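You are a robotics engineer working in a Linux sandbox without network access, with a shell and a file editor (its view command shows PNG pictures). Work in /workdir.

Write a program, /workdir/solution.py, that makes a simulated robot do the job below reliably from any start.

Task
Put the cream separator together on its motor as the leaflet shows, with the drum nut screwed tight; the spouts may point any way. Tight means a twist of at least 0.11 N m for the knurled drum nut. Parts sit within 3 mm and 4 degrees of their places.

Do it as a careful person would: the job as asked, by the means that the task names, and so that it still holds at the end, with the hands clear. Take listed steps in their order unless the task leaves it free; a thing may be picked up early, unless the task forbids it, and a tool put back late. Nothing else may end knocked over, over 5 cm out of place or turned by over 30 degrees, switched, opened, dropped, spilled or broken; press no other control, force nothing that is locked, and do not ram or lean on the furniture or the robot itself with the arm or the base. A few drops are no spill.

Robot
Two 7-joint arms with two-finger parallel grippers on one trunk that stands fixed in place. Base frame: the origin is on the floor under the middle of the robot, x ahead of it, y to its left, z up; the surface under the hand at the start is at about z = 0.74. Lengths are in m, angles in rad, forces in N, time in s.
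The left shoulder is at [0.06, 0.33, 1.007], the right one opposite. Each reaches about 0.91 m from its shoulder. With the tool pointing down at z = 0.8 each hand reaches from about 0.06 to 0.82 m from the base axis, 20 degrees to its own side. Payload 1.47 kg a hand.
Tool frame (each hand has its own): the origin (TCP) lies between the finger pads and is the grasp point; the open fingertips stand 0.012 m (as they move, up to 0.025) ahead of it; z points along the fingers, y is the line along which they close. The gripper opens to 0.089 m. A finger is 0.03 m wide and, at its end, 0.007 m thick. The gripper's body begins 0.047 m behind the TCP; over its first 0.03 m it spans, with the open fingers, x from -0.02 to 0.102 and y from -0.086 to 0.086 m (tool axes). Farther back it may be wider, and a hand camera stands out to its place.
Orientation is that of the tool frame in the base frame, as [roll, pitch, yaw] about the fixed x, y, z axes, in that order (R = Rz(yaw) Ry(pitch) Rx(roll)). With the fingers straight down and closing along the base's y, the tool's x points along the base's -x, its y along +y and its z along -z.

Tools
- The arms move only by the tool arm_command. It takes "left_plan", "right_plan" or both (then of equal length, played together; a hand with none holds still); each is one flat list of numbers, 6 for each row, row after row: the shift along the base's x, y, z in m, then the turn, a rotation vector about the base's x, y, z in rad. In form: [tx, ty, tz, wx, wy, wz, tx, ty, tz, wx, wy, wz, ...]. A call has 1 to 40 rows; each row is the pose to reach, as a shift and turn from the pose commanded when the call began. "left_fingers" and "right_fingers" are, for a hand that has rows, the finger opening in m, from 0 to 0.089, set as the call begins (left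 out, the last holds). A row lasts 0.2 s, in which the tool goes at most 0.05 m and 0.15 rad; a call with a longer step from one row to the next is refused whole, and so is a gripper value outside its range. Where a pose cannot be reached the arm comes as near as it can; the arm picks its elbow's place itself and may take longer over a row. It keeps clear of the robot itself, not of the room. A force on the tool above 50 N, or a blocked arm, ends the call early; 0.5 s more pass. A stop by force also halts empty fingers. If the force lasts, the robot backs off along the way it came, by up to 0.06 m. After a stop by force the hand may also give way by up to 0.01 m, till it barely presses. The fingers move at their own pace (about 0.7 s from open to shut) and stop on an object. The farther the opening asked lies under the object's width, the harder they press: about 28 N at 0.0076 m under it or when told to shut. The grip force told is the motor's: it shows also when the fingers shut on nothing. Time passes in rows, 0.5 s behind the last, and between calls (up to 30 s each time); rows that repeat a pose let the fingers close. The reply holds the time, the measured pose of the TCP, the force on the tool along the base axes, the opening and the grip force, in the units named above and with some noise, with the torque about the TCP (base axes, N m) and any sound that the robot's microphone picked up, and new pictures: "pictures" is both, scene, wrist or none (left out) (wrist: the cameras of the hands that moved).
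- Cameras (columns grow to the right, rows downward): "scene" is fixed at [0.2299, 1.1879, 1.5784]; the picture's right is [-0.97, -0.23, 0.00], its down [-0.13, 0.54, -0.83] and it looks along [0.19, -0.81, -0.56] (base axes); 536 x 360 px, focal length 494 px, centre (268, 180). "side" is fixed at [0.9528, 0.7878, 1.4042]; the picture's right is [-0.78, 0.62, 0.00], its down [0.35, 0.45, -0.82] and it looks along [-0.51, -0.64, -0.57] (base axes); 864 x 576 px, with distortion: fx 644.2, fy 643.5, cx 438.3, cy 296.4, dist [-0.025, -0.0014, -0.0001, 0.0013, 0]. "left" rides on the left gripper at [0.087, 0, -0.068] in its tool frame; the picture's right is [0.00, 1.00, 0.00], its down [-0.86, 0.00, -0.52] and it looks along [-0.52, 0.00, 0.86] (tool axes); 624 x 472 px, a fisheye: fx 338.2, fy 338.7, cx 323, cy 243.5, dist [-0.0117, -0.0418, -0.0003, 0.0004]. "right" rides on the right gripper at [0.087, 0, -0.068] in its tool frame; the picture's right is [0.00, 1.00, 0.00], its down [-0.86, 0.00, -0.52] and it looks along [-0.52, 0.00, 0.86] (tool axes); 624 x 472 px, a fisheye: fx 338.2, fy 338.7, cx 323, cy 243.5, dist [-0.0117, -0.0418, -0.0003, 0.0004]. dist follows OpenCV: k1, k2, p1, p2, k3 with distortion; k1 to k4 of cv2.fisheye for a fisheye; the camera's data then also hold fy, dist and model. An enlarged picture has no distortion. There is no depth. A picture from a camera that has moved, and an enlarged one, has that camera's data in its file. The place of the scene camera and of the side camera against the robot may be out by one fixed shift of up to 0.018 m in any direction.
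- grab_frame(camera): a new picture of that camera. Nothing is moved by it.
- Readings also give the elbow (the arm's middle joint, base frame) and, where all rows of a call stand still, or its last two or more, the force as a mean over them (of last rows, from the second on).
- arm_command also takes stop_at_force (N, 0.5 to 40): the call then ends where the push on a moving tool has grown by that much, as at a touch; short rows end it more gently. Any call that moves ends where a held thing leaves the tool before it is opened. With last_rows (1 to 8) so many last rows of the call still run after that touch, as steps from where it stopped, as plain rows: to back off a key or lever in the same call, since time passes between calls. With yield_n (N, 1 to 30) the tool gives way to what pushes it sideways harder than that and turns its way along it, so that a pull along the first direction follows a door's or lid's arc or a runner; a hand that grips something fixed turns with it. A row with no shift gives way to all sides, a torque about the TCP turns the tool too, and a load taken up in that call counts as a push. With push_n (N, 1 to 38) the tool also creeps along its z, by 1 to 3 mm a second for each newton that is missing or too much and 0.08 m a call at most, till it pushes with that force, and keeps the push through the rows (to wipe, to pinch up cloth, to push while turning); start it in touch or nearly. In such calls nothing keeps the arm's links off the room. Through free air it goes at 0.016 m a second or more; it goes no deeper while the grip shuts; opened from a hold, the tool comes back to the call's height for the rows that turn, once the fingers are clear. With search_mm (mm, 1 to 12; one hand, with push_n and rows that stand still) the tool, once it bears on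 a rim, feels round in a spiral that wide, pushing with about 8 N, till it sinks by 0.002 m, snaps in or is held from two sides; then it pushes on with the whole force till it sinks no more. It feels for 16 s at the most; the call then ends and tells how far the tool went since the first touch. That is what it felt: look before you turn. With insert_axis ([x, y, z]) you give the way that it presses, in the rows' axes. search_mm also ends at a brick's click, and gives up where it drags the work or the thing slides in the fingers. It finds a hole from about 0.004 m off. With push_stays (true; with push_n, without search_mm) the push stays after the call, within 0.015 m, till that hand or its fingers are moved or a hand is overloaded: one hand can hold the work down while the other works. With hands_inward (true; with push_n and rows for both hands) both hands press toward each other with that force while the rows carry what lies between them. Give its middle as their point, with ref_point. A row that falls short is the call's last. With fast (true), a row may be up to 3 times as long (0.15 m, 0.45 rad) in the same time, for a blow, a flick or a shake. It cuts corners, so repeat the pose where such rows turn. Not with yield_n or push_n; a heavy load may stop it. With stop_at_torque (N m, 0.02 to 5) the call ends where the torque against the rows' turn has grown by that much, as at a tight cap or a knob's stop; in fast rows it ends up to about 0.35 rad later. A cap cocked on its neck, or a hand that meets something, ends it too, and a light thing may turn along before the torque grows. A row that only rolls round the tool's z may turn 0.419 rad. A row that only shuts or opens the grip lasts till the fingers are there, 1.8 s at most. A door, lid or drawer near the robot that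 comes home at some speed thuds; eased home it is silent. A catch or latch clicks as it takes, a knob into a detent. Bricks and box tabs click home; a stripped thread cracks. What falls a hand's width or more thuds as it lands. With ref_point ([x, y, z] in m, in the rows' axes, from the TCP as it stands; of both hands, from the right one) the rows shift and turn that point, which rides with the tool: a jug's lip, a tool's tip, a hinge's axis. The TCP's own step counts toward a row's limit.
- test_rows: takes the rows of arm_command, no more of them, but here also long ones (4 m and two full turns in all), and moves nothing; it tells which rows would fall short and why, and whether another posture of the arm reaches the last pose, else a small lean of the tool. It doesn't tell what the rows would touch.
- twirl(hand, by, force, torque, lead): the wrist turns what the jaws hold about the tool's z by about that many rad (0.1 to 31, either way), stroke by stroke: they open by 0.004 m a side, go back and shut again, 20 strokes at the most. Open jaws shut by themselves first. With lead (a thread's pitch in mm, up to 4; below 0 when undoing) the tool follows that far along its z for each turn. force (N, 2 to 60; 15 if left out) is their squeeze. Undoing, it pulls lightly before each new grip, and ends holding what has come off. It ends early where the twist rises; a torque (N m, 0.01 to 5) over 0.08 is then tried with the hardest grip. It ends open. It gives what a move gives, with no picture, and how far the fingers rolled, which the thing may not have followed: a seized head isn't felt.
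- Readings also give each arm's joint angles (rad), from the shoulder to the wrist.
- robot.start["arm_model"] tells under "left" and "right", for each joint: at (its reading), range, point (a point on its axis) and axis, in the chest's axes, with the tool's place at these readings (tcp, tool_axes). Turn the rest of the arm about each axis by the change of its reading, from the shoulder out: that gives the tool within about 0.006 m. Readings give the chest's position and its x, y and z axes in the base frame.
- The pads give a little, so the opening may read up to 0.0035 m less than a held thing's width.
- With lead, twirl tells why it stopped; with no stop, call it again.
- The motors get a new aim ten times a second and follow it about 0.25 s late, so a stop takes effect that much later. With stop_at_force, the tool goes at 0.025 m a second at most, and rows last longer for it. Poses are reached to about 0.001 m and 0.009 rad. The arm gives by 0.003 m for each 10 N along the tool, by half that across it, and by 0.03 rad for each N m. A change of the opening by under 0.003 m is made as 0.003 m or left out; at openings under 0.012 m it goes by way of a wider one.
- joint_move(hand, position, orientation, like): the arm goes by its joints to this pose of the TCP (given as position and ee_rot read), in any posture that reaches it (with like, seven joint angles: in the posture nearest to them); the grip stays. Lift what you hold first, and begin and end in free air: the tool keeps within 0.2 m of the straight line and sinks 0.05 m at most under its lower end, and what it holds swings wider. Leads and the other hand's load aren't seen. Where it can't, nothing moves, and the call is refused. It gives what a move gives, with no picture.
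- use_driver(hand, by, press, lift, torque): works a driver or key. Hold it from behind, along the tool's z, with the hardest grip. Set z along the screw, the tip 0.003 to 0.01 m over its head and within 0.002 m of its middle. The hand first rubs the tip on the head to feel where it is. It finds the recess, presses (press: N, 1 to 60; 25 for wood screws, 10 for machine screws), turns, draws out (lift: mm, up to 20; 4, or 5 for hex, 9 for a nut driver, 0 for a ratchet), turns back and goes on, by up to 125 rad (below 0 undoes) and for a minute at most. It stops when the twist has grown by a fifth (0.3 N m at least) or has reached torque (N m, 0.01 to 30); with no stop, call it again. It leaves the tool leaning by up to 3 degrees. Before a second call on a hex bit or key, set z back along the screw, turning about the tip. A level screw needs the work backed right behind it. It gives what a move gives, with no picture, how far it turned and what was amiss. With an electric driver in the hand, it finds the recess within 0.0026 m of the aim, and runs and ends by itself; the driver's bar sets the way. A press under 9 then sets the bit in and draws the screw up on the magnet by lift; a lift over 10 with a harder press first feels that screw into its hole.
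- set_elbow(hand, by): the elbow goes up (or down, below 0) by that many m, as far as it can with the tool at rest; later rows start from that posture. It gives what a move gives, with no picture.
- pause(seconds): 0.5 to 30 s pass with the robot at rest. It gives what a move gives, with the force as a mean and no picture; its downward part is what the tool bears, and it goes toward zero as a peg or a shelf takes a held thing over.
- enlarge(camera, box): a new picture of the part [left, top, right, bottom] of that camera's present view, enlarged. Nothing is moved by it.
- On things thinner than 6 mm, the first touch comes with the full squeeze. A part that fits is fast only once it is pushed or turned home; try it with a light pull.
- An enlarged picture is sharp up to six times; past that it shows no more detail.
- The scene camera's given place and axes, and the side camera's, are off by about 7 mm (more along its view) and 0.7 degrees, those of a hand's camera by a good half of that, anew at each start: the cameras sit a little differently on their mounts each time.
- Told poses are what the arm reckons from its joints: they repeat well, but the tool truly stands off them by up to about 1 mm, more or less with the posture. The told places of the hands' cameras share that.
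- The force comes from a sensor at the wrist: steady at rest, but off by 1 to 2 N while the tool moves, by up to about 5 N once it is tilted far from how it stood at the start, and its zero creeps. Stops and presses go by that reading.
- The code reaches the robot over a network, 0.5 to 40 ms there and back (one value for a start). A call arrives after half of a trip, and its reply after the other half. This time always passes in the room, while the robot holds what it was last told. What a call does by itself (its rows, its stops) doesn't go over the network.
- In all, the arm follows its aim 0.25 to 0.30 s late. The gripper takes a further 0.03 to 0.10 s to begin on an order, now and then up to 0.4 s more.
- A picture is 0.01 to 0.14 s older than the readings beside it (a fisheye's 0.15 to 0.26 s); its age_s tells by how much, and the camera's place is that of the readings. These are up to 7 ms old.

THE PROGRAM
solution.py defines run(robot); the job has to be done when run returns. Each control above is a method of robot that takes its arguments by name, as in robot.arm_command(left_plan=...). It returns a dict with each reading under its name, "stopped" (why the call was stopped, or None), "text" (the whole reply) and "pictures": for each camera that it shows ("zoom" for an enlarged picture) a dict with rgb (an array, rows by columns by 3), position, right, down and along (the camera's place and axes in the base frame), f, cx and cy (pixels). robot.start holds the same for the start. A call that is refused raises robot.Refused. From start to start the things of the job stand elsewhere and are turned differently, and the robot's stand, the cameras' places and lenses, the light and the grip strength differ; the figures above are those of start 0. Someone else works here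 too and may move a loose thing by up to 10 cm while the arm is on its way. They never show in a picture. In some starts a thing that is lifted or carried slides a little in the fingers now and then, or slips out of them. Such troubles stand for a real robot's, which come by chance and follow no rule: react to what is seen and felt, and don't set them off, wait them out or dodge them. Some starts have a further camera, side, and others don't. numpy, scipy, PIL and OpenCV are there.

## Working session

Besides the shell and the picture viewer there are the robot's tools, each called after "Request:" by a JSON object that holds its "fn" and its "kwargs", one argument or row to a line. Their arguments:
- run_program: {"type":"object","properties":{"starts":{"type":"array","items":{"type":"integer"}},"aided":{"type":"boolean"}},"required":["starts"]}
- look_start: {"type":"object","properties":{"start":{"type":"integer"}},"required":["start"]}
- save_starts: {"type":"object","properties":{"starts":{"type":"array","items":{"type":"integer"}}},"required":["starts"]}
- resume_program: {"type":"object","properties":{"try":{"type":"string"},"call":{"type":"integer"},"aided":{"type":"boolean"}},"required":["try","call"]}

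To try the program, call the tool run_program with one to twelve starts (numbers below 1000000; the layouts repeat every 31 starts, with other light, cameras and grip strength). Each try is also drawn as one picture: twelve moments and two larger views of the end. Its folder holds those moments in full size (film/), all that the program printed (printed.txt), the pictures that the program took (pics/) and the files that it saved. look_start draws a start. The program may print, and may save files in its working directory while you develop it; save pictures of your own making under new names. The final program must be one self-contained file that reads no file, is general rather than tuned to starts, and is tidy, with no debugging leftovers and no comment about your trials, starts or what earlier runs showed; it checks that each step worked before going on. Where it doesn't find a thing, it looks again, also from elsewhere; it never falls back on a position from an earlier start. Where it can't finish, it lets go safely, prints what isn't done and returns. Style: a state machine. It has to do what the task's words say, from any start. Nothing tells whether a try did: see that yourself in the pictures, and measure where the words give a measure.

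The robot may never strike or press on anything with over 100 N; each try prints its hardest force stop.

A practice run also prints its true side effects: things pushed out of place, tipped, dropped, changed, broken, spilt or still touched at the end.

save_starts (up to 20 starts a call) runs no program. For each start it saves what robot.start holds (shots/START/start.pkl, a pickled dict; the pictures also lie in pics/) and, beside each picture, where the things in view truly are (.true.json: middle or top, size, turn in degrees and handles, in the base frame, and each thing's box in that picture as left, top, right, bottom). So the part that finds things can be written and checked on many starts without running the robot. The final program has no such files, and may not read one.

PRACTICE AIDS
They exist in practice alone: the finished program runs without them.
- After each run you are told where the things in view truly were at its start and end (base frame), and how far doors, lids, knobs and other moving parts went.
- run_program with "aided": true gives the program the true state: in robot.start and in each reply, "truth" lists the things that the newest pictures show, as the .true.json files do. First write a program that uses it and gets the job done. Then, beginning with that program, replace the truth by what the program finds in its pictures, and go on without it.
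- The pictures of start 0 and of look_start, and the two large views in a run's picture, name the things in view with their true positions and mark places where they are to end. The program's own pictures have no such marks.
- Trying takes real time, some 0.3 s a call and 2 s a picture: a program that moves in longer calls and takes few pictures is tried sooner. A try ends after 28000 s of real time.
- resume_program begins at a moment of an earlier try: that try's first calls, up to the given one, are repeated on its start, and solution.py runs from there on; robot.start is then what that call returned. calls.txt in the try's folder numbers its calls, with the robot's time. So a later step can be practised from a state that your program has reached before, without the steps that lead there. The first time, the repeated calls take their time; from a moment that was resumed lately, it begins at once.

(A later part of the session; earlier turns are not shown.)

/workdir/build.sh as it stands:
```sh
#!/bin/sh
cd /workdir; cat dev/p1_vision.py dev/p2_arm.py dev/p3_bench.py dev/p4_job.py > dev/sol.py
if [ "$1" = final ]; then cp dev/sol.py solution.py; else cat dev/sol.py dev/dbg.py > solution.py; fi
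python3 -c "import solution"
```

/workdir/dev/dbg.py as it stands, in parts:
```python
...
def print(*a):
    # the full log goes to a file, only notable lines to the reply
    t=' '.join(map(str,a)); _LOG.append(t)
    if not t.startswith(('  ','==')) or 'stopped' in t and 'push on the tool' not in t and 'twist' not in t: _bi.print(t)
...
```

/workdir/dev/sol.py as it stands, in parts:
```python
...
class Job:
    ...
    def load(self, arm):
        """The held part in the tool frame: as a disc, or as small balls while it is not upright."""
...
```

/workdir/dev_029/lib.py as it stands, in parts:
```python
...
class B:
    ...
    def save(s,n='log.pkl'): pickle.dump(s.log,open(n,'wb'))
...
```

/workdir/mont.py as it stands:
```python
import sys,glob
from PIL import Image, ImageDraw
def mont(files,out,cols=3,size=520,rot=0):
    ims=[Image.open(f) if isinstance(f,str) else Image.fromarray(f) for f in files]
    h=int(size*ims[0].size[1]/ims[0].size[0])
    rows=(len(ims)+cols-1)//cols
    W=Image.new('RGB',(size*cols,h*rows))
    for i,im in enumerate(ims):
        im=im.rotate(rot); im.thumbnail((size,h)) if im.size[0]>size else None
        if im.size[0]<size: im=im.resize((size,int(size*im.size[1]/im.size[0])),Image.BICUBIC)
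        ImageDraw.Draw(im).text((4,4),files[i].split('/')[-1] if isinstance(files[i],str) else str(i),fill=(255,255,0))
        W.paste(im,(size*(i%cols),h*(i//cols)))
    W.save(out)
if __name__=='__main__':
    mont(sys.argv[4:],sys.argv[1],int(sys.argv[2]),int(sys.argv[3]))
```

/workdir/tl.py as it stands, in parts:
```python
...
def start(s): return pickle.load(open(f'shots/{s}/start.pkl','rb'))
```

```bash
cd /workdir && sed -n 330,645p dev/p1_vision.py
```

```text
        along = unit(self.project(points + 0.1 * MM * tangents) - pixels + 1e-12)
        good = self.shows(points, pixels)
        for other in others:
            good &= ~other.hides(points, self.eye)
        normals = np.c_[-along[:, 1], along[:, 0]]
        return points[good], pixels[good], normals[good], good.sum() / max(len(good), 1)

    def edge_maps(self, slack):
        """For each direction, how much an edge across it lies within `slack` pixels."""
        slack = int(round(slack))
        if 0 not in self.maps:
            dx, dy = self.gradient(1), self.gradient(0)
            slopes = [np.linalg.norm(dx * float(np.cos(a)) + dy * float(np.sin(a)), axis=2)
                      for a in np.arange(self.BINS) * np.pi / self.BINS]
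            maps = []
            for k, slope in enumerate(slopes):
                crest = slope - 0.6 * slopes[k - self.BINS // 2] \
                    - 0.5 * cv2.blur(slope, (9, 9)) - 0.5 * self.grain
                crest = np.maximum(crest, 0)
                maps.append((255 * crest / (crest + 1.5 * self.grain) + 0.5).astype(np.uint8))
            self.maps[0] = np.array(maps)
        if slack not in self.maps:
            disc = cv2.getStructuringElement(cv2.MORPH_ELLIPSE, (2 * slack + 1,) * 2)
            self.maps[slack] = np.array([
                cv2.blur(cv2.dilate(m, disc), (slack | 1,) * 2) for m in self.maps[0]])
        return self.maps[slack]

    def without(self, bodies):
        """This view, blind to the edges that these bodies account for."""
        view, maps = copy.copy(self), self.edge_maps(0).copy()
        for body in bodies:
            others = [other for other in bodies if other is not body and apart(other.foot, body.foot) < 0.15]
            _, pixels, normals, _ = self.edges(body, 2 * self.pixel(body.foot), others)
            for pixel, k in zip((pixels + 0.5).astype(int).tolist(), self.bins(normals)):
                for near in (k - 1, k, (k + 1) % self.BINS):
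                    cv2.circle(maps[near], pixel, 3, 0, -1)
        view.maps = {0: maps}
        return view

    def bins(self, normals):
        return np.round(np.arctan2(normals[:, 1], normals[:, 0]) / np.pi * self.BINS).astype(int) % self.BINS

    def match(self, pixels, normals, slack):
        """Edge strength at pixels (..., n, 2) whose edges have these normals (n, 2)."""
        u = np.clip((pixels + 0.5).astype(np.int32), 0, self.size - 1)
        return self.edge_maps(slack)[self.bins(normals), u[..., 1], u[..., 0]] / np.float32(255)

    def nearest_edges(self, pixels, normals, width):
        """How far along each normal the likeliest edge lies, and how sure that is."""
        s = span(2 * width + 1.5, 0.5)
        along = np.c_[normals[:, 1], -normals[:, 0]]
        line = 0
        for k in (-1.5, 0, 1.5):
            q = ((pixels + k * along)[:, None] + s[:, None] * normals[:, None]).astype(np.float32)
            line = line + cv2.remap(self.tone, q[..., 0], q[..., 1], cv2.INTER_LINEAR,
                                    borderMode=cv2.BORDER_REPLICATE) / 3
        slope = np.linalg.norm(line[:, 4:] - line[:, :-4], axis=2) / 2
        before, here, after, s = slope[:, :-2], slope[:, 1:-1], slope[:, 2:], s[3:-3]
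        peak = np.maximum(here - self.grain, 0) * ((here > before) & (here >= after))
        sure = peak / (peak + 3 * self.grain) * np.exp(-0.5 * (s / width) ** 2)
        best = (np.arange(len(pixels)), sure.argmax(1))
        bend = np.maximum(2 * here[best] - before[best] - after[best], 1e-6)
        return s[best[1]] + np.clip(0.25 * (after[best] - before[best]) / bend, -0.25, 0.25), sure[best]

    def sample(self, image, points):
        u = np.clip((self.project(points) + 0.5).astype(int), 0, self.size - 1)
        return image[u[:, 1], u[:, 0]]

    def tints(self, points):
        """Redness, blueness and brightness at the points, as logarithms."""
        r, g, b = 2 * np.log(self.sample(self.tone, points)).T
        return np.c_[r - g, b - g, np.maximum(np.maximum(r, g), b)]

    def sees(self, points, others=()):
        good = self.shows(points, self.project(points))
        for other in others:
            good &= ~other.hides(points, self.eye)
        return good

    def cover(self, bodies):
        """The pixels that the bodies take up."""
        mask = np.zeros(self.rgb.shape[:2], np.uint8)
        for body in bodies:
            pixels = np.clip(self.project(body.rings()), -4000, 4000)
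            cv2.fillConvexPoly(mask, cv2.convexHull(pixels.astype(np.int32)), 1)
        return mask


# ------------------------------------------------------------------ finding and fitting

def flow(view, points, moves, pivot):
    """Pixel motion (n, 2, k) of the points for each of the moves (k, 6)."""
    here, tiny = view.project(points), 1e-3
    return np.stack([(view.project(points + tiny * (m[:3] + np.cross(m[3:], points - pivot))) - here)
                     / tiny for m in moves], -1)


def rate(view, body, others=()):
    """How well the picture bears out the body (0 to 1), and how much of it is in view.
    A pale body's edges do not count against it where the picture is overexposed."""
    pixel = view.pixel(body.foot)
    points, pixels, normals, share = view.edges(body, max(3 * pixel, 1 * MM), others)
    if len(pixels) < 8:
        return 0.0, 0.0
    blind = min(view.sample(view.glare, points).mean(), 0.3) * (body.shape.tint == "pale")
    return float(view.match(pixels, normals, 1).mean() / (1 - blind)), share


def scan(view, body, moves, pivot, others=()):
    """Tries poses on ever finer grids.  Each of the moves (k, 6), a shift and a
    turn about the pivot, is as large as the pose may be off in that way."""
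    spacing = max(body.shape.radius / 14, 2 * view.pixel(body.foot))
    for _ in range(6):
        points, pixels, normals, _ = view.edges(body, spacing, others)
        if len(points) < 8:
            break
        motion = flow(view, points, moves, pivot)
        slopes = np.einsum("nik,ni->nk", motion, normals)
        squares, mix = np.linalg.eigh(slopes.T @ slopes / len(slopes))
        moves, motion, reach = mix.T @ moves, motion @ mix, np.sqrt(2 * np.abs(squares)) + 1e-6
        step = 1.0
        while np.prod(2 * np.round(reach / step) + 1) > 5000:
            step *= 1.2
        amounts = grid(*[span(step * np.round(r / step), step) / r for r in reach])
        spots = pixels + (amounts @ motion.reshape(-1, len(moves)).T).reshape(len(amounts), -1, 2)
        scores = view.match(spots, normals, max(0.6 * step, 1)).mean(1) - 0.005 * (amounts ** 2).sum(1)
        body = body.moved(*np.split(amounts[scores.argmax()] @ moves, 2), pivot)
        if step == 1:
            break
        moves = moves * np.minimum(1, 2 * step / reach)[:, None]
    return body


def refine(views, body, moves, pivot, others=(), widths=(3, 2, 1.5, 1.2, 1)):
    """Pulls the body's edges onto those of the pictures.  Each of the moves (k, 6)
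    is as large as the pose may be expected to be off in that way."""
    total = np.zeros(len(moves))
    for width in widths:
        marks = []
        for view in views:
            points, pixels, normals, _ = view.edges(body, max(3 * view.pixel(body.foot), 0.7 * MM), others)
            if len(points) >= 8:
                marks.append((*view.nearest_edges(pixels, normals, width),
                              np.einsum("nik,ni->nk", flow(view, points, moves, pivot), normals)))
        if not marks:
            break
        gaps, sure, slopes = map(np.concatenate, zip(*marks))
        step = np.zeros(len(moves))
        for _ in range(3):
            weight = 0.1 * sure / (1 + ((gaps - slopes @ step) / (0.6 * width)) ** 2)
            step = np.linalg.solve(slopes.T @ (slopes * weight[:, None]) + np.eye(len(moves)),
                                   slopes.T @ (gaps * weight) - total)
        total += step
        body = body.moved(*np.split(step @ moves, 2), pivot)
    body = body.moved(np.zeros(3))
    scores, shares = np.array([rate(view, body, others) for view in views]).T
    body.score = float(scores @ shares / max(shares.sum(), 1e-9))
    return body


def likelier(near, far):
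    """Of two fits, the one near what was expected, unless the other is clearly better."""
    return far if far.score > near.score + 0.04 else near


def fit(view, body, moves, pivot, others=()):
    return refine([view], scan(view, body, moves, pivot, others), moves, pivot, others)


def doubts(body, reach, rise, lean):
    """Moves by `reach` sideways, by `rise` up or down, and by `lean` of the body's axis."""
    moves = np.vstack([np.diag([reach, reach, rise, 0, 0, 0])[:3], np.c_[np.zeros((2, 3)), lean * body.frame.T[:2]]])
    return moves[moves.any(1)]


def locate(view, body, reach, others=(), rise=0.7 * MM, lean=0.0):
    """The body near where it is expected."""
    return fit(view, body, doubts(body, reach, rise, lean), body.middle, others)


def relocate(view, body, reach, others=()):
    """A loose body near where it was seen before."""
    rise, lean = (4 * MM, 0.1) if body.fallen else (0.7 * MM, 0.02)
    return locate(view, body, reach, others, rise, lean)


def glance(view, body, shifts, slack):
    """Rough scores of the body when moved by each of the shifts, and how much of it is then in view."""
    there = body.moved(np.median(shifts, 0))
    points, tangents = there.outline(view.eye, max(body.shape.radius / 5, 4 * MM))
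    along = unit(view.project(points + 0.1 * MM * tangents) - view.project(points) + 1e-12)
    spots = view.project((points - there.foot + body.foot + shifts[:, None]).reshape(-1, 3))
    spots = np.clip(spots, 0, view.size - 1).reshape(len(shifts), -1, 2)
    good = open_pixels(view)[spots[..., 1].astype(int), spots[..., 0].astype(int)]
    strength = view.match(spots, np.c_[-along[:, 1], along[:, 0]], slack / view.pixel(there.foot))
    return (strength * good).mean(1), good.mean(1)


def sweep(views, body, corner, where, known):
    """Scores of the body when set down at the marked points of a grid on the table."""
    offsets = (grid(np.arange(TILE), np.arange(TILE)) - (TILE - 1) / 2) * CELL
    sums, weights = np.zeros((2,) + where.shape)
    tiles = np.argwhere(where.reshape(len(where) // TILE, TILE, -1, TILE).any((1, 3)))
    for view in views:
        free = (1 - view.cover(known)) * open_pixels(view)
        score, weight = np.zeros((2,) + sums.shape)
        for i, j in tiles:
            middle = corner + (np.array([i, j]) * TILE + (TILE - 1) / 2) * CELL
            there = body.moved(np.r_[middle - body.foot[:2], 0])
            pixel = view.pixel(there.foot)
            around = view.project(there.foot)[0]
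            if pixel > 2 * MM or (around < -40).any() or (around > view.size + 40).any():
                continue
            points, tangents = there.outline(view.eye, max(body.shape.radius / 5, 3 * MM))
            pixels = view.project(points)
            along = unit(view.project(points + 0.1 * MM * tangents) - pixels + 1e-12)
            motion = flow(view, points, np.eye(6)[:2], there.foot)
            spots = pixels + (offsets @ motion.reshape(-1, 2).T).reshape(len(offsets), -1, 2)
            u = np.clip((spots + 0.5).astype(np.int32), 0, view.size - 1)
            good = free[u[..., 1], u[..., 0]]
            strength = view.match(spots, np.c_[-along[:, 1], along[:, 0]], max(1.3 * MM / pixel, 1))
            cell = np.s_[i * TILE:(i + 1) * TILE, j * TILE:(j + 1) * TILE]
            share = good.mean(1)
            score[cell] = ((strength * good).mean(1) / np.maximum(share, 0.7)).reshape(TILE, TILE)
            weight[cell] = (share ** 3 * (MM / pixel) ** 3).reshape(TILE, TILE)
        sums += ndimage.maximum_filter(score, 3) * weight
        weights += weight
    return where * sums / np.maximum(weights, 0.1)


def table_tint(view, around, radii):
    points = np.array([[*around[:2], TABLE]]) + np.vstack(
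        [r * heading(a) for r in radii for a in np.arange(40) * np.pi / 20])
    good = view.sees(points)
    return np.median(view.tints(points[good] if good.any() else points), 0)


def own_tint(view, body, others=()):
    points = body.foot + body.shape.skin() @ body.frame.T
    good = view.sees(points, [body, *others])
    return np.median(view.tints(points[good] if good.any() else points), 0)


def has_tint(view, body, others=()):
    """Whether a whole picture shows the body's colour there."""
    table = table_tint(view, body.foot, body.shape.radius + np.array([0.015, 0.03, 0.045]))
    low, high = TINTS[body.shape.tint]
    tint = own_tint(view, body, others) - table
    return bool(((tint > low) & (tint < high)).all())


def pipe_bearing(views, body, others=()):
    """Which way a spout's pipe points, from where its colour goes on outside
    the ring, and how clearly the pictures show that (0 to 1)."""
    angles, radii = np.arange(120) * np.pi / 60, np.linspace(0.075, body.shape.pipe - 0.005, 8)
    points = body.at(PIPE_HEIGHT) + np.vstack([np.outer(radii, heading(a)) for a in angles])
    alike, looks = np.zeros((2, len(points)))
    for view in views:
        if rate(view, body, others)[1] > 0.4 and has_tint(view, body, others):
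            unlike = (view.tints(points) - own_tint(view, body, others))[:, :2]
            seen = view.sees(points, [body, *others])
            alike += seen * np.exp(-(unlike ** 2).sum(1) / 0.35 ** 2)
            looks += seen
    alike = (alike / np.maximum(looks, 1)).reshape(len(angles), -1).mean(1)
    alike = ndimage.gaussian_filter1d(alike, 1.5, mode="wrap")
    return float(angles[alike.argmax()]), float(alike.max())


def calibrate(views, motor):
    """The camera's mount, and the motor's place as this arm reckons it, from
    enlarged pictures of the motor taken from several sides and heights."""
    seen = [locate(view, motor, 16 * MM, rise=7 * MM, lean=0.01) for view in views]
    good = [(view, body) for view, body in zip(views, seen) if body.score > SURE]
    if len(good) < 4:
        return None
    views, seen = zip(*good)
    doubt = np.array([4, 4, 4, 7, 7, 7, 15, 15]) * MM
    guess = np.zeros(8)
    for width in (2, 2, 1.5):
        marks = []
        for view, body in zip(views, seen):
            points, pixels, normals, _ = view.edges(body, 5 * view.pixel(body.foot))
            gaps, sure = view.nearest_edges(pixels, normals, width)
            marks.append((points - body.foot, pixels + gaps[:, None] * normals, normals * sure[:, None]))

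        def misses(guess):
            out = [3 * guess / doubt]
            for view, (points, pixels, normals) in zip(views, marks):
                view.remount(guess[:6])
                there = view.project(motor.foot + [*guess[6:], 0] + points)
                out.append(((there - pixels) * normals).sum(1))
            return np.concatenate(out)

        guess = optimize.least_squares(misses, guess, x_scale=doubt, loss="soft_l1", f_scale=2).x
        misses(guess)
        found = motor.moved(np.r_[guess[6:], 0])
        seen = [refine([view], found, np.eye(6)[:3] * MM, found.foot, widths=(5, 3, 2)) for view in views]
    return guess[:6], found.foot


def open_pixels(view):
    """The pixels that look past the hand."""
    if "open" not in view.maps:
        mask = np.zeros(view.rgb.shape[:2], np.uint8)
        mask[3:-3, 3:-3] = 1
        if view.fisheye is not None:
            rows, columns = np.indices(mask.shape)
            mask[np.hypot(columns - view.middle[0], rows - view.middle[1]) > 0.92 * view.f] = 0
        position, axes = view.tool
        for box in hand_boxes(view.opening):
            points = grid(*np.linspace(*box, 6).T) @ axes.T + position
            points = points[unit(points - view.eye) @ view.axes[:, 2] > 0.35]
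            if len(points) > 2:
                cv2.fillConvexPoly(mask, cv2.convexHull(view.project(points).astype(np.int32)), 0)
        view.maps["open"] = mask
    return view.maps["open"]
```

```bash
cd /workdir && sed -n 318,400p runs/032_start223/calls.txt | cut -c1-210; cat runs/032_start223/printed.txt | tail -20; head -20 runs/033_start223/printed.txt | cut -c1-220
```

```text
318 589.2 s arm_command
319 590.2 s pause
320 590.2 s enlarge
321 591.7 s joint_move
322 593.0 s arm_command
323 593.9 s arm_command
324 598.1 s arm_command
325 598.8 s arm_command
326 600.4 s arm_command
327 602.1 s arm_command
328 603.5 s arm_command
329 604.5 s pause
330 604.5 s enlarge
331 607.1 s joint_move
332 608.2 s arm_command
333 610.7 s joint_move
334 611.7 s pause
335 611.8 s grab_frame
336 611.9 s enlarge
337 613.1 s arm_command
338 616.4 s arm_command
339 617.5 s pause
340 617.5 s enlarge
341 618.9 s arm_command
342 620.4 s arm_command
343 621.5 s joint_move
344 623.1 s joint_move
345 624.0 s joint_move
346 625.0 s pause
347 625.0 s enlarge
348 626.1 s arm_command
349 627.1 s arm_command
350 630.0 s arm_command
351 631.0 s arm_command
352 632.3 s arm_command
353 633.3 s pause
354 633.4 s enlarge
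355 634.7 s arm_command
356 635.5 s arm_command
357 638.4 s arm_command
358 639.5 s pause
359 639.5 s enlarge
360 640.7 s arm_command
361 642.0 s arm_command
362 643.0 s arm_command
363 644.2 s arm_command
364 645.2 s pause
365 645.2 s enlarge
366 647.4 s arm_command
367 648.6 s joint_move
368 651.0 s joint_move
369 652.0 s joint_move
370 653.0 s joint_move
371 654.0 s pause
372 654.0 s grab_frame
373 654.2 s enlarge
374 655.3 s arm_command
375 657.2 s arm_command
376 658.2 s pause
377 658.3 s enlarge
378 659.7 s arm_command
379 660.9 s arm_command
380 662.1 s joint_move
381 663.4 s joint_move
382 664.6 s joint_move
383 665.5 s joint_move
384 666.5 s pause
385 666.5 s enlarge
386 667.7 s arm_command
387 670.4 s arm_command
388 672.9 s arm_command
389 673.9 s arm_command
390 674.8 s arm_command
391 677.8 s joint_move
392 681.0 s joint_move
393 682.0 s pause
394 682.0 s enlarge
395 683.9 s arm_command
396 684.8 s arm_command
397 685.8 s pause
398 688.2 s arm_command
399 688.9 s arm_command
400 689.7 s arm_command
start [ 584.9   25.8 1024.6] [ 0.1 -1.1  0.3] chamber [  0.   1. 895.] y61.0 float [  1.   3. 894.] y173.0 hopper [  0.   0. 935.] y90.0 plug [  0.  -1. 960.] y123.0
touch [ 585.    25.4 1016.3] [ 0.1 -1.1  1.2] chamber [  0.   1. 895.] y61.0 float [  1.   3. 894.] y173.0 hopper [  0.   0. 935.] y90.0 plug [  0.  -1. 960.] y123.0
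down [ 585.3   25.3 1016.2] [ 0.3 -1.   3.3] chamber [  0.   1. 895.] y61.0 float [  1.   3. 894.] y173.0 hopper [  0.   0. 935.] y90.0 plug [  0.  -1. 960.] y123.0
down [ 585.4   25.7 1016.1] [ 0.4 -1.4  6.8] chamber [  0.   1. 895.] y61.0 float [  1.   3. 894.] y173.0 hopper [  0.   0. 935.] y90.0 plug [  0.  -1. 960.] y123.0
down [ 585.3   26.1 1009.3] [-0.5 -0.9  2.4] chamber [  0.   1. 895.] y61.0 float [  1.   3. 894.] y173.0 hopper [  0.   0. 935.] y90.0 plug [  0.   0. 953.] y123.0
down [ 586.1   25.  1009.6] [-0.1 -0.6  5.3] chamber [  0.   1. 895.] y61.0 float [  1.   3. 894.] y173.0 hopper [  0.   0. 935.] y90.0 plug [  1.  -1. 953.] y123.0
down [ 585.3   25.5 1009.3] [-0.3 -0.4  7.2] chamber [  0.   1. 895.] y61.0 float [  1.   3. 894.] y173.0 hopper [  0.   0. 935.] y90.0 plug [  0.  -1. 953.] y123.0
down [ 585.3   25.1 1007.4] [-0.1 -0.2  8.6] chamber [  0.   1. 895.] y61.0 float [  1.   3. 894.] y173.0 hopper [  0.   0. 935.] y90.0 plug [  0.  -1. 951.] y123.0
down [ 585.5   25.4 1007.3] [-1.1 -0.5 10.8] chamber [  0.   1. 895.] y61.0 float [  1.   3. 894.] y173.0 hopper [  0.   0. 935.] y90.0 plug [  0.  -1. 951.] y123.0
down [ 584.9   25.5 1006.6] [-1.2  0.  13.4] chamber [  0.   1. 895.] y61.0 float [  1.   3. 894.] y173.0 hopper [  0.   0. 935.] y90.0 plug [  0.  -1. 950.] y123.0
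down [ 585.9   25.6 1005.1] [-1.8 -0.2 14.8] chamber [  0.   1. 895.] y61.0 float [  1.   3. 894.] y173.0 hopper [  0.   0. 935.] y90.0 plug [  1.  -1. 949.] y123.0
down [ 585.7   25.7 1005. ] [-2.   0.5 17.1] chamber [  0.   1. 895.] y61.0 float [  1.   3. 894.] y173.0 hopper [  0.   0. 935.] y90.0 plug [  1.  -1. 949.] y123.0
down [ 585.7   25.7 1005. ] [-3.   1.2 20.7] chamber [  0.   1. 895.] y61.0 float [  1.   3. 894.] y173.0 hopper [  0.   0. 935.] y90.0 plug [  1.  -1. 949.] y123.0
up [ 585.2   25.5 1004.9] [-1.5  1.2 16.8] chamber [  0.   1. 895.] y61.0 float [  1.   3. 894.] y173.0 hopper [  0.   0. 935.] y90.0 plug [  0.  -1. 948.] y123.0
up [ 585.2   25.5 1004.8] [-1.6  0.9 13.5] chamber [  0.   1. 895.] y61.0 float [  1.   3. 894.] y173.0 hopper [  0.   0. 935.] y90.0 plug [  0.  -1. 948.] y123.0
up [ 585.2   25.4 1004.8] [-0.7  0.2  9.8] chamber [  0.   1. 895.] y61.0 float [  1.   3. 894.] y173.0 hopper [  0.   0. 935.] y90.0 plug [  0.  -1. 948.] y123.0
up [ 585.3   25.4 1004.8] [-1.2 -0.4  6.3] chamber [  0.   1. 895.] y61.0 float [  1.   3. 894.] y173.0 hopper [  0.   0. 935.] y90.0 plug [  0.  -1. 948.] y123.0
up [ 585.4   25.5 1004.8] [-0.2 -0.8  3. ] chamber [  0.   1. 895.] y61.0 float [  1.   3. 894.] y173.0 hopper [  0.   0. 935.] y90.0 plug [  0.  -1. 948.] y123.0
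end [ 584.8   24.5 1033. ] [ 0.1 -1.   0.7] chamber [  0.   1. 895.] y61.0 float [  1.   3. 894.] y173.0 hopper [  0.   0. 935.] y90.0 plug [  0.   0. 949.] y123.0
```

```bash
cd /workdir && sed -n 286,315p dev/p3_bench.py; cat dev/p2_arm.py
```

```text
    def hover(self, body):
        return UP * np.linalg.norm(super().hover(body))


STEPS = [
    Step(BASE, 64.2, 88, 69, 18.2, 42, 48, 0),
    Step(CONE, 74, 126, 80, 25.8, 44, 17.6, 3),
    Step(CONE, 84, 126, 90, 25.8, 44, 17.6, 3),
    Step(CONE, 94, 126, 100, 25.8, 44, 17.6, 3),
    Step(HOOD, 72, 92, 77, 31, 50, 49.4, 3),
    Step(NUT, 139, 140, 140.5, 31, 50, 3, 6),
    Step(SKIM, 86, 92, 89.5, 5.2, 13, 14, 12, aside=56.4, along=0, play=1.3),
    Step(CREAM, 112, 118, 115.5, 5.2, 13, 14, 12, aside=56.4, along=0, play=1.3),
    Step(CHAMBER, 138, 144, 141.5, 72.4, 89, 15, 5, play=1.1),
    Step(FLOAT, 148, 169, 171.5, 57, 75, 5.5, 2, play=0.8),
    Step(HOPPER, 166, 172, 169.5, 21.4, 40, 12.5, 7, play=1.3),
    Step(PLUG, 176.7, 191, 190, 22, 40, 49, 0, play=1.3),
]
# The parts that the fingers span, and how high over its foot each is widest, in mm.
GIRTHS = {BASE: 4, CONE: 0.5, HOOD: 18, NUT: 6.5, FLOAT: 6.5, PLUG: 54}
NUT_HOME = 129 * MM
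NUT_PITCH_MM = 2.0
NUT_TORQUE = 0.22
BRAKE_FORCE = 11
PLUG_FORCE = 40
SAG = 0.6 * MM      # how far fingertips that bear on a part draw it toward the shoulder


# ------------------------------------------------------------------ planning



# ------------------------------------------------------------------ arms

PADS, FINGERS = 14, 20      # so many of the hand's balls are its pads, and its whole fingers


class Trouble(Exception):
    """A step did not go as it should."""


def attitude(phi, lean=0.0):
    """Tool axes with the camera on the side `phi` and the fingers leaning that way."""
    c, s = np.cos(lean), np.sin(lean)
    out = heading(phi)
    return np.c_[c * out + s * UP, -heading(phi + np.pi / 2), s * out - c * UP]


def camera_side(axes):
    return np.arctan2(axes[0, 1], -axes[1, 1])


def wrapped(angle):
    return (angle + np.pi) % (2 * np.pi) - np.pi


def righting(axis, onto=UP):
    """The least turn that takes `axis` onto another direction."""
    cross = np.cross(axis, onto)
    size = np.linalg.norm(cross) + 1e-12
    return turn(cross / size * np.arctan2(size, axis @ onto))


def hand_balls(opening):
    """The hand as balls in the tool frame, from the fingertips back."""
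    w, tip = opening / 2, fingertip(opening)
    finger = [(x, w + 0.0035, tip - 0.005, 0.006) for x in (-0.011, 0, 0.011)] \
        + [(x, w + 0.006, tip - back, 0.010) for x in (-0.007, 0.007) for back in (0.018, 0.033)] \
        + [(0, w + 0.012, tip - 0.05, 0.017), (0, w + 0.024, -0.055, 0.018), (0, 0.04, -0.078, 0.022)]
    balls = [(x, side * y, z, r) for x, y, z, r in finger for side in (1, -1)]
    balls += [(0, y, -0.075, 0.032) for y in (-0.022, 0.022)]
    balls += [(0, y, z, 0.044) for y in (-0.01, 0.01) for z in (-0.11, -0.145)]
    balls += [(0, 0, z, 0.048) for z in (-0.185, -0.225, -0.26)]
    balls += [(-0.042, 0, -0.102, 0.024), (0.056, 0, -0.105, 0.018), (0.093, 0, -0.085, 0.025)]
    return np.c_[balls, np.zeros(len(balls))]


def gap_between(balls, others):
    gaps = np.linalg.norm(balls[:, None, :3] - others[:, :3], axis=2) - others[:, 3]
    return (gaps.min(1) - balls[:, 3:].sum(1)).min()


class Chain:
    """The kinematics of an arm, kept in the posture with the elbow over the
    line from the shoulder to the wrist."""
    FREE = [0, 1, 3, 4, 5, 6]

    def __init__(self, model, chest):
        self.zero, self.points = np.array(model["at"]), np.array(model["point"])
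        self.lines, self.limits = unit(np.array(model["axis"])), np.array(model["range"])
        self.tcp, self.tool = np.array(model["tcp"]), np.array(model["tool_axes"]).T
        self.chest = np.array(chest)
        self.shoulder = self.chest + self.points[0]
        self.cross = np.array([np.cross(np.eye(3), line) for line in self.lines])

    def forward(self, joints):
        """The tool's place and axes, and a point and the direction of each joint's axis."""
        by = (joints - self.zero)[:, None, None]
        turns = np.eye(3) + np.sin(by) * self.cross + (1 - np.cos(by)) * self.cross @ self.cross
        axes, origin, points, lines = np.eye(3), self.chest, [], []
        for rotation, point, line in zip(turns, self.points, self.lines):
            points.append(axes @ point + origin)
            lines.append(axes @ line)
            origin, axes = origin + axes @ (point - rotation @ point), axes @ rotation
        return axes @ self.tcp + origin, axes @ self.tool, np.array(points), np.array(lines)

    def bearing(self, point):
        return np.arctan2(point[1] - self.shoulder[1], point[0] - self.shoulder[0])

    def solve(self, position, axes):
        """Joint angles for a pose, or None."""
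        bearing, sense = self.bearing(position), self.lines[0, 2]
        roll = wrapped(bearing - camera_side(axes))
        seeds = [(0.3, 1.7, 0, 1.0, sense * roll)]
        if axes[2, 2] > -0.6:
            seeds = [(0.3, 2.3, forearm, wrist, roll) for forearm, wrist in
                     ((0, -0.8), (1.3, 1.0), (-1.3, 1.0)) for roll in (0, 1.6, -1.6)]
        for shoulder, *rest in seeds:
            joints = self.descend(np.array([sense * bearing, shoulder, 0, *rest]), position, axes)
            if joints is not None and 0.8 < joints[3] < 2.8 \
                    and ((joints > self.limits[:, 0] + 0.15) & (joints < self.limits[:, 1] - 0.15)).all():
                return joints
        return None

    def descend(self, joints, position, axes):
        for _ in range(14):
            place, tool, points, lines = self.forward(joints)
            error = np.r_[position - place, 0.3 * Rotation.from_matrix(axes @ tool.T).as_rotvec()]
            if np.abs(error).max() < 0.3 * MM:
                return joints
            slopes = np.c_[np.cross(lines, place - points), 0.3 * lines][self.FREE]
            step = np.linalg.solve(slopes @ slopes.T + 1e-4 * np.eye(6), slopes @ error)
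            joints[self.FREE] += step * min(1, 0.5 / np.abs(step).max())
        return None

    def balls(self, joints, opening, load=None):
        """Hand and arm as rows of x, y, z, radius and the radius of a flat disc
        about that ball.  `load` holds more such rows, in the tool frame."""
        position, axes, points, lines = self.forward(joints)
        balls = hand_balls(opening) if load is None else np.vstack([hand_balls(opening), load])
        balls[:, :3] = position + balls[:, :3] @ axes.T
        elbow, wrist = points[3], points[4]
        back = lines[4] * np.sign(lines[4] @ (elbow - wrist))
        forearm = wrist + np.vstack([np.outer([0.04, -0.04], lines[5]), np.outer(np.arange(1, 5) * 0.065, back)])
        return np.vstack([balls, [*elbow, 0.07, 0], [*(elbow + self.shoulder) / 2, 0.07, 0],
                          *([*point, 0.055, 0] for point in forearm)])


class Link:
    """The robot and its latest readings."""

    def __init__(self, robot):
        self.robot, self.readings = robot, robot.start

    def call(self, control, **arguments):
        try:
            reply = getattr(self.robot, control)(**arguments)
        except self.robot.Refused as refusal:
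            raise Trouble(f"{control} was refused: {refusal}") from None
        self.readings = {**self.readings, **reply}
        return reply


class Arm:
    """One arm with its fingers and its camera.  The two arms reckon places a
    little differently, so each keeps its own place of the motor."""

    def __init__(self, link, side):
        self.link, self.side = link, side
        start = link.readings
        self.chain = Chain(start["arm_model"][side], start["chest position"])
        self.mount = np.zeros(6)
        self.lens = start["pictures"][side]
        self.lens_pose = self.position, self.axes
        self.parking = self.chain.shoulder + [0.3, 0, -0.05], attitude(0)
        self.motor = None
        self.settled = True

    def reading(self, name):
        return np.array(self.link.readings[f"{self.side}_{name}"], float)

    @property
    def position(self):
        return self.reading("position")

    @property
    def axes(self):
        return Rotation.from_euler("xyz", self.reading("ee_rot")).as_matrix()

    @property
    def opening(self):
        return float(self.reading("opening"))

    @property
    def joints(self):
        return self.reading("joint angles")

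    def go(self, position, axes):
        """Goes to a pose that is high over all that may stand on the table."""
        joints = self.chain.solve(position, axes)
        if joints is not None:
            self.jump(self.joints, position, axes, joints)

    def jump(self, start, position, axes, joints):
        """Goes through free air along the path by the joints from `start`, in stages where they turn far."""
        stages = np.linspace(start, joints, int(np.abs(joints - start).max() / 2) + 2)
        poses = [self.chain.forward(stage)[:2] for stage in stages[1:-1]] + [(position, axes)]
        for before, after, pose in zip(stages, stages[1:], poses):
            if np.abs(self.joints - before).max() > 0.3 or not self.swing(*pose, after):
                for stage in np.linspace(before, after, 5)[1:-1]:
                    self.trace(*self.chain.forward(stage)[:2])
                self.trace(*pose)
        if abs(self.joints[2]) > 0.3:       # rows have let the elbow swing aside
            self.link.call("set_elbow", hand=self.side, by=0.3)

    def swing(self, position, axes, joints):
        """Goes to a pose by the joints.  False where the robot refuses that."""
        self.settled = False
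        try:
            stopped = self.link.call("joint_move", hand=self.side, position=position.tolist(), like=joints.tolist(),
                                     orientation=Rotation.from_matrix(axes).as_euler("xyz").tolist())["stopped"]
        except Trouble:
            return False
        if stopped:
            raise Trouble(stopped)
        return True

    def trace(self, position, axes):
        """Takes the tool through a pose of such a path in rows, whatever the arm's posture."""
        stopped = self.slide(position, axes)
        if stopped or np.linalg.norm(self.position - position) > 0.01:
            raise Trouble(stopped or f"the {self.side} arm falls short of its path")

    def rows(self, rows, **options):
        self.settled = False
        options[f"{self.side}_plan"] = np.ravel(rows).astype(float).tolist()
        return self.link.call("arm_command", **options)["stopped"]

    def slide(self, position, axes=None, step=0.03, **options):
        """Goes in a straight line.  Returns why it stopped, or None."""
        twist = np.zeros(3) if axes is None else Rotation.from_matrix(axes @ self.axes.T).as_rotvec()
        shift = position - self.position
        count = int(np.ceil(max(np.linalg.norm(shift) / step, np.linalg.norm(twist) / 0.12, 1)))
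        count = min(count, 40)
        return self.rows(np.outer(np.arange(1, count + 1) / count, np.r_[shift, twist]), **options)

    def fingers(self, opening):
        self.rows(np.zeros(6), **{f"{self.side}_fingers": float(np.clip(opening, 0, 0.089))})

    def twirl(self, by, torque, lead):
        """Turns what the jaws hold, stroke by stroke.  Returns why it stopped, or None."""
        self.settled = False
        return self.link.call("twirl", hand=self.side, by=by, force=15, torque=torque, lead=lead)["stopped"]

    def force(self):
        self.settle()
        return self.reading("force")

    def settle(self):
        if not self.settled:
            self.link.call("pause", seconds=0.5)
            self.settled = True

    def told_lens(self, position, axes):
        """The camera's data for a pose of the tool."""
        rotation = axes @ self.lens_pose[1].T
        lens = {**self.lens, **{k: rotation @ self.lens[k] for k in ("right", "down", "along")}}
        lens["position"] = position + rotation @ (self.lens["position"] - self.lens_pose[0])
        return lens

    def view(self, picture):
        return View(picture, (self.position, self.axes), self.opening, self.mount)

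    def look(self):
        """The whole picture of the hand's camera."""
        self.settle()
        return self.view(self.link.call("grab_frame", camera=self.side)["pictures"][self.side])

    def zoom(self, points, margin):
        """An enlarged picture that shows these points and a margin round them."""
        self.settle()
        whole = self.view(self.told_lens(self.position, self.axes))
        pixels = np.clip(whole.project(points), 0, whole.size)
        middle = (pixels.min(0) + pixels.max(0)) / 2
        half = np.ptp(pixels, axis=0).max() / 2 + margin / whole.pixel(points.mean(0))
        half = np.clip(half, 55, whole.size.min() / 2)
        middle = np.clip(middle, half, whole.size - half)
        box = np.r_[middle - half, middle + half].astype(int).tolist()
        return self.view(self.link.call("enlarge", camera=self.side, box=box)["pictures"]["zoom"])
```

```bash
cd /workdir && cat > dev/noop.py <<'EOF'
def run(robot):
    for t in robot.start.get("truth", []) if isinstance(robot.start.get("truth"), list) else []:
        print(t)
EOF
cp dev/noop.py solution.py
```

```text
(no output)
```

Request:
{"fn": "resume_program", "kwargs": {
  "try": "032_start223",
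  "call": 330,
  "aided": true
}}

```text
start 223: the program ran to its end; ended at 605 s after 0 calls; force stops 0; side effects: none; picture: runs/034_start223/film.png
truly, at the start (base frame, m): drum base middle [0.42, 0.229, 0.778], turned -71.0 degrees; drum cone middle [0.444, -0.007, 0.752], turned 62.0 degrees; drum cone middle [0.505, 0.338, 0.752], turned 95.0 degrees; drum cone middle [0.597, 0.322, 0.752], turned -45.0 degrees; drum hood middle [0.598, 0.169, 0.768], turned -87.0 degrees; skim milk spout middle [0.756, 0.363, 0.756], turned 115.0 degrees; cream spout middle [0.491, -0.174, 0.756], turned -73.0 degrees; float chamber middle [0.507, -0.446, 0.757], turned 53.0 degrees; float middle [0.703, 0.138, 0.746], turned -167.0 degrees; milk hopper middle [0.741, -0.354, 0.769], turned 95.0 degrees; hopper plug middle [0.69, -0.055, 0.772], turned 130.0 degrees; knurled drum nut middle [0.463, 0.12, 0.746], turned -112.0 degrees; round block middle [0.685, -0.13, 0.75], turned -90.0 degrees
truly, at the end (base frame, m): drum base middle [0.586, 0.025, 0.842], turned -88.0 degrees; drum cone middle [0.586, 0.026, 0.826], turned 34.0 degrees; drum cone middle [0.586, 0.025, 0.846], turned 78.0 degrees; drum cone middle [0.586, 0.026, 0.836], turned -59.0 degrees; drum hood middle [0.586, 0.025, 0.84], turned -101.0 degrees; skim milk spout middle [0.569, 0.055, 0.842], turned 117.0 degrees; cream spout middle [0.576, 0.004, 0.868], turned -113.0 degrees; float chamber middle [0.586, 0.025, 0.895], turned 67.0 degrees; float middle [0.585, 0.026, 0.894], turned -180.0 degrees; milk hopper middle [0.741, -0.354, 0.769], turned 95.0 degrees; hopper plug middle [0.69, -0.055, 0.772], turned 130.0 degrees; knurled drum nut middle [0.586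, 0.025, 0.875], turned -145.0 degrees; round block middle [0.685, -0.13, 0.75], turned -90.0 degrees; separator leaflet middle [0.88, 0.002, 0.873], turned -97.0 degrees
{'name': 'drum base', 'centre': [0.586, 0.025, 0.842], 'size': [0.072, 0.072, 0.076], 'yaw': -88.0, 'tilt': 0, 'foot_top_z': [0.804, 0.879]}
{'name': 'drum cone', 'centre': [0.586, 0.026, 0.826], 'size': [0.061, 0.061, 0.024], 'yaw': 34.0, 'tilt': 0, 'foot_top_z': [0.814, 0.838]}
{'name': 'drum cone', 'centre': [0.586, 0.025, 0.846], 'size': [0.061, 0.061, 0.024], 'yaw': 78.0, 'tilt': 0, 'foot_top_z': [0.834, 0.858]}
{'name': 'drum cone', 'centre': [0.586, 0.026, 0.836], 'size': [0.061, 0.061, 0.024], 'yaw': -59.0, 'tilt': 0, 'foot_top_z': [0.824, 0.848]}
{'name': 'drum hood', 'centre': [0.586, 0.025, 0.84], 'size': [0.071, 0.071, 0.057], 'yaw': -101.0, 'tilt': 0, 'foot_top_z': [0.812, 0.869]}
{'name': 'skim milk spout', 'centre': [0.569, 0.055, 0.842], 'size': [0.184, 0.117, 0.032], 'yaw': 117.0, 'tilt': 0, 'foot_top_z': [0.826, 0.858]}
{'name': 'cream spout', 'centre': [0.576, 0.004, 0.868], 'size': [0.165, 0.117, 0.032], 'yaw': -113.0, 'tilt': 0, 'foot_top_z': [0.852, 0.884]}
{'name': 'float chamber', 'centre': [0.586, 0.025, 0.895], 'size': [0.116, 0.116, 0.034], 'yaw': 67.0, 'tilt': 0, 'foot_top_z': [0.878, 0.912]}
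{'name': 'float', 'centre': [0.585, 0.026, 0.894], 'size': [0.057, 0.057, 0.013], 'yaw': -180.0, 'tilt': 0, 'foot_top_z': [0.888, 0.901]}
{'name': 'milk hopper', 'centre': [0.741, -0.354, 0.769], 'size': [0.15, 0.15, 0.058], 'yaw': 95.0, 'tilt': 0, 'foot_top_z': [0.74, 0.798]}
{'name': 'hopper plug', 'centre': [0.69, -0.055, 0.772], 'size': [0.022, 0.022, 0.064], 'yaw': 130.0, 'tilt': 0, 'foot_top_z': [0.74, 0.804]}
{'name': 'knurled drum nut', 'centre': [0.586, 0.025, 0.875], 'size': [0.032, 0.03, 0.013], 'yaw': -145.0, 'tilt': 0, 'foot_top_z': [0.869, 0.882]}
{'name': 'round block', 'centre': [0.685, -0.13, 0.75], 'size': [0.048, 0.048, 0.02], 'yaw': -90.0, 'tilt': 0, 'foot_top_z': [0.74, 0.76]}
{'name': 'separator leaflet', 'centre': [0.88, 0.002, 0.873], 'size': [0.42, 0.193, 0.265], 'yaw': -97.0, 'tilt': 0, 'foot_top_z': [0.74, 1.005]}
```

```bash
cd /workdir && cat > solution.py <<'EOF'
def run(robot):
    pass
EOF
```

```text
(no output)
```

Request:
{"fn": "resume_program", "kwargs": {
  "try": "032_start223",
  "call": 354
}}

```text
start 223: the program ran to its end; ended at 633 s after 0 calls; force stops 0; side effects: none; picture: runs/035_start223/film.png
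truly, at the start (base frame, m): drum base middle [0.42, 0.229, 0.778], turned -71.0 degrees; drum cone middle [0.444, -0.007, 0.752], turned 62.0 degrees; drum cone middle [0.505, 0.338, 0.752], turned 95.0 degrees; drum cone middle [0.597, 0.322, 0.752], turned -45.0 degrees; drum hood middle [0.598, 0.169, 0.768], turned -87.0 degrees; skim milk spout middle [0.756, 0.363, 0.756], turned 115.0 degrees; cream spout middle [0.491, -0.174, 0.756], turned -73.0 degrees; float chamber middle [0.507, -0.446, 0.757], turned 53.0 degrees; float middle [0.703, 0.138, 0.746], turned -167.0 degrees; milk hopper middle [0.741, -0.354, 0.769], turned 95.0 degrees; hopper plug middle [0.69, -0.055, 0.772], turned 130.0 degrees; knurled drum nut middle [0.463, 0.12, 0.746], turned -112.0 degrees; round block middle [0.685, -0.13, 0.75], turned -90.0 degrees
truly, at the end (base frame, m): skim milk spout middle [0.569, 0.056, 0.842], turned 117.0 degrees; cream spout middle [0.574, 0.007, 0.868], turned -118.0 degrees; float chamber middle [0.586, 0.028, 0.895], turned 62.0 degrees; float middle [0.587, 0.03, 0.894], turned 173.0 degrees; milk hopper middle [0.587, 0.028, 0.935], turned 92.0 degrees; hopper plug middle [0.69, -0.055, 0.772], turned 130.0 degrees; round block middle [0.685, -0.13, 0.75], turned -90.0 degrees; separator leaflet middle [0.88, 0.002, 0.873], turned -97.0 degrees
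```

```bash
cd /workdir && ls runs/032_start223/pics | grep png | tail -22 | tr '\n' ' '; cat dev/mont.py | head -30
```

```text
318_zoom.png 325_zoom.png 332_zoom.png 337_left.png 338_zoom.png 342_zoom.png 350_zoom.png 357_zoom.png 367_zoom.png 373_right.png 374_zoom.png 378_zoom.png 385_zoom.png 392_zoom.png 397_zoom.png 404_zoom.png 411_right.png 412_zoom.png 416_zoom.png 424_zoom.png 434_zoom.png 458_zoom.png cat: dev/mont.py: No such file or directory
```

Request:
{"fn": "resume_program", "kwargs": {
  "try": "032_start223",
  "call": 348
}}

```text
start 223: the program ran to its end; ended at 626 s after 0 calls; force stops 0; side effects: separator bowl is still touched; picture: runs/036_start223/film.png
truly, at the start (base frame, m): drum base middle [0.42, 0.229, 0.778], turned -71.0 degrees; drum cone middle [0.444, -0.007, 0.752], turned 62.0 degrees; drum cone middle [0.505, 0.338, 0.752], turned 95.0 degrees; drum cone middle [0.597, 0.322, 0.752], turned -45.0 degrees; drum hood middle [0.598, 0.169, 0.768], turned -87.0 degrees; skim milk spout middle [0.756, 0.363, 0.756], turned 115.0 degrees; cream spout middle [0.491, -0.174, 0.756], turned -73.0 degrees; float chamber middle [0.507, -0.446, 0.757], turned 53.0 degrees; float middle [0.703, 0.138, 0.746], turned -167.0 degrees; milk hopper middle [0.741, -0.354, 0.769], turned 95.0 degrees; hopper plug middle [0.69, -0.055, 0.772], turned 130.0 degrees; knurled drum nut middle [0.463, 0.12, 0.746], turned -112.0 degrees; round block middle [0.685, -0.13, 0.75], turned -90.0 degrees
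truly, at the end (base frame, m): skim milk spout middle [0.569, 0.055, 0.842], turned 117.0 degrees; cream spout middle [0.576, 0.004, 0.868], turned -113.0 degrees; float chamber middle [0.586, 0.025, 0.895], turned 67.0 degrees; float middle [0.585, 0.026, 0.894], turned -180.0 degrees; milk hopper middle [0.586, 0.025, 0.951], turned 96.0 degrees; hopper plug middle [0.69, -0.055, 0.772], turned 130.0 degrees; round block middle [0.685, -0.13, 0.75], turned -90.0 degrees; separator leaflet middle [0.88, 0.002, 0.873], turned -97.0 degrees
```

Request:
{"fn": "resume_program", "kwargs": {
  "try": "032_start223",
  "call": 350
}}

```text
start 223: the program ran to its end; ended at 630 s after 0 calls; force stops 0; side effects: separator bowl is still touched; picture: runs/037_start223/film.png
truly, at the start (base frame, m): drum base middle [0.42, 0.229, 0.778], turned -71.0 degrees; drum cone middle [0.444, -0.007, 0.752], turned 62.0 degrees; drum cone middle [0.505, 0.338, 0.752], turned 95.0 degrees; drum cone middle [0.597, 0.322, 0.752], turned -45.0 degrees; drum hood middle [0.598, 0.169, 0.768], turned -87.0 degrees; skim milk spout middle [0.756, 0.363, 0.756], turned 115.0 degrees; cream spout middle [0.491, -0.174, 0.756], turned -73.0 degrees; float chamber middle [0.507, -0.446, 0.757], turned 53.0 degrees; float middle [0.703, 0.138, 0.746], turned -167.0 degrees; milk hopper middle [0.741, -0.354, 0.769], turned 95.0 degrees; hopper plug middle [0.69, -0.055, 0.772], turned 130.0 degrees; knurled drum nut middle [0.463, 0.12, 0.746], turned -112.0 degrees; round block middle [0.685, -0.13, 0.75], turned -90.0 degrees
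truly, at the end (base frame, m): skim milk spout middle [0.569, 0.055, 0.842], turned 117.0 degrees; cream spout middle [0.576, 0.004, 0.868], turned -113.0 degrees; float chamber middle [0.586, 0.025, 0.895], turned 67.0 degrees; float middle [0.585, 0.026, 0.894], turned -180.0 degrees; milk hopper middle [0.585, 0.025, 0.935], turned 96.0 degrees; hopper plug middle [0.69, -0.055, 0.772], turned 130.0 degrees; round block middle [0.685, -0.13, 0.75], turned -90.0 degrees; separator leaflet middle [0.88, 0.002, 0.873], turned -97.0 degrees
```

Request:
{"fn": "resume_program", "kwargs": {
  "try": "032_start223",
  "call": 351
}}

```text
start 223: the program ran to its end; ended at 631 s after 0 calls; force stops 0; side effects: none; picture: runs/038_start223/film.png
truly, at the start (base frame, m): drum base middle [0.42, 0.229, 0.778], turned -71.0 degrees; drum cone middle [0.444, -0.007, 0.752], turned 62.0 degrees; drum cone middle [0.505, 0.338, 0.752], turned 95.0 degrees; drum cone middle [0.597, 0.322, 0.752], turned -45.0 degrees; drum hood middle [0.598, 0.169, 0.768], turned -87.0 degrees; skim milk spout middle [0.756, 0.363, 0.756], turned 115.0 degrees; cream spout middle [0.491, -0.174, 0.756], turned -73.0 degrees; float chamber middle [0.507, -0.446, 0.757], turned 53.0 degrees; float middle [0.703, 0.138, 0.746], turned -167.0 degrees; milk hopper middle [0.741, -0.354, 0.769], turned 95.0 degrees; hopper plug middle [0.69, -0.055, 0.772], turned 130.0 degrees; knurled drum nut middle [0.463, 0.12, 0.746], turned -112.0 degrees; round block middle [0.685, -0.13, 0.75], turned -90.0 degrees
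truly, at the end (base frame, m): skim milk spout middle [0.569, 0.056, 0.842], turned 117.0 degrees; cream spout middle [0.574, 0.007, 0.868], turned -118.0 degrees; float chamber middle [0.586, 0.028, 0.895], turned 62.0 degrees; float middle [0.587, 0.03, 0.894], turned 173.0 degrees; milk hopper middle [0.587, 0.028, 0.935], turned 92.0 degrees; hopper plug middle [0.69, -0.055, 0.772], turned 130.0 degrees; round block middle [0.685, -0.13, 0.75], turned -90.0 degrees; separator leaflet middle [0.88, 0.002, 0.873], turned -97.0 degrees
```

```bash
cd /workdir && ls runs/037_start223 runs/037_start223/film; ls mont.py; python3 - <<'EOF'
import json
for n in ['378_zoom','385_zoom','392_zoom','397_zoom']:
    d=json.load(open(f'runs/032_start223/pics/{n}.json'))
    print(n,{k:d[k] for k in d if k in('position','right','down','along')})
EOF
python3 - <<'EOF'
from PIL import Image
ims=[Image.open(f'/workdir/runs/032_start223/pics/{n}.png').convert('RGB').resize((500,500)) for n in ['378_zoom','385_zoom','392_zoom','397_zoom']]
W=Image.new('RGB',(1000,1000))
for i,im in enumerate(ims): W.paste(im,(500*(i%2),500*(i//2)))
W.save('/workdir/dev/m223.png')
EOF
```

```text
runs/037_start223:
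calls.txt
film
film.png
printed.txt
solution.py

runs/037_start223/film:
00_625s.png
01_625s.png
02_625s.png
03_625s.png
04_625s.png
05_625s.png
06_630s.png
07_630s.png
08_630s.png
09_630s.png
10_630s.png
11_630s.png
mont.py
378_zoom {'position': [0.8235, -0.3314, 0.8449], 'right': [0.2633, -0.9648, -0.0029], 'down': [-0.8246, -0.2266, 0.5182], 'along': [-0.5005, -0.1341, -0.8553]}
385_zoom {'position': [0.6677, 0.0504, 1.0375], 'right': [0.2882, -0.9576, -0.0024], 'down': [-0.8185, -0.2477, 0.5184], 'along': [-0.4971, -0.1474, -0.8551]}
392_zoom {'position': [0.6676, 0.0485, 1.0689], 'right': [0.2884, -0.9575, -0.0111], 'down': [-0.8165, -0.2519, 0.5195], 'along': [-0.5003, -0.1407, -0.8544]}
397_zoom {'position': [0.6687, 0.0524, 1.0099], 'right': [0.2881, -0.9577, -0.0016], 'down': [-0.8174, -0.2468, 0.5205], 'along': [-0.4989, -0.1486, -0.8539]}
```

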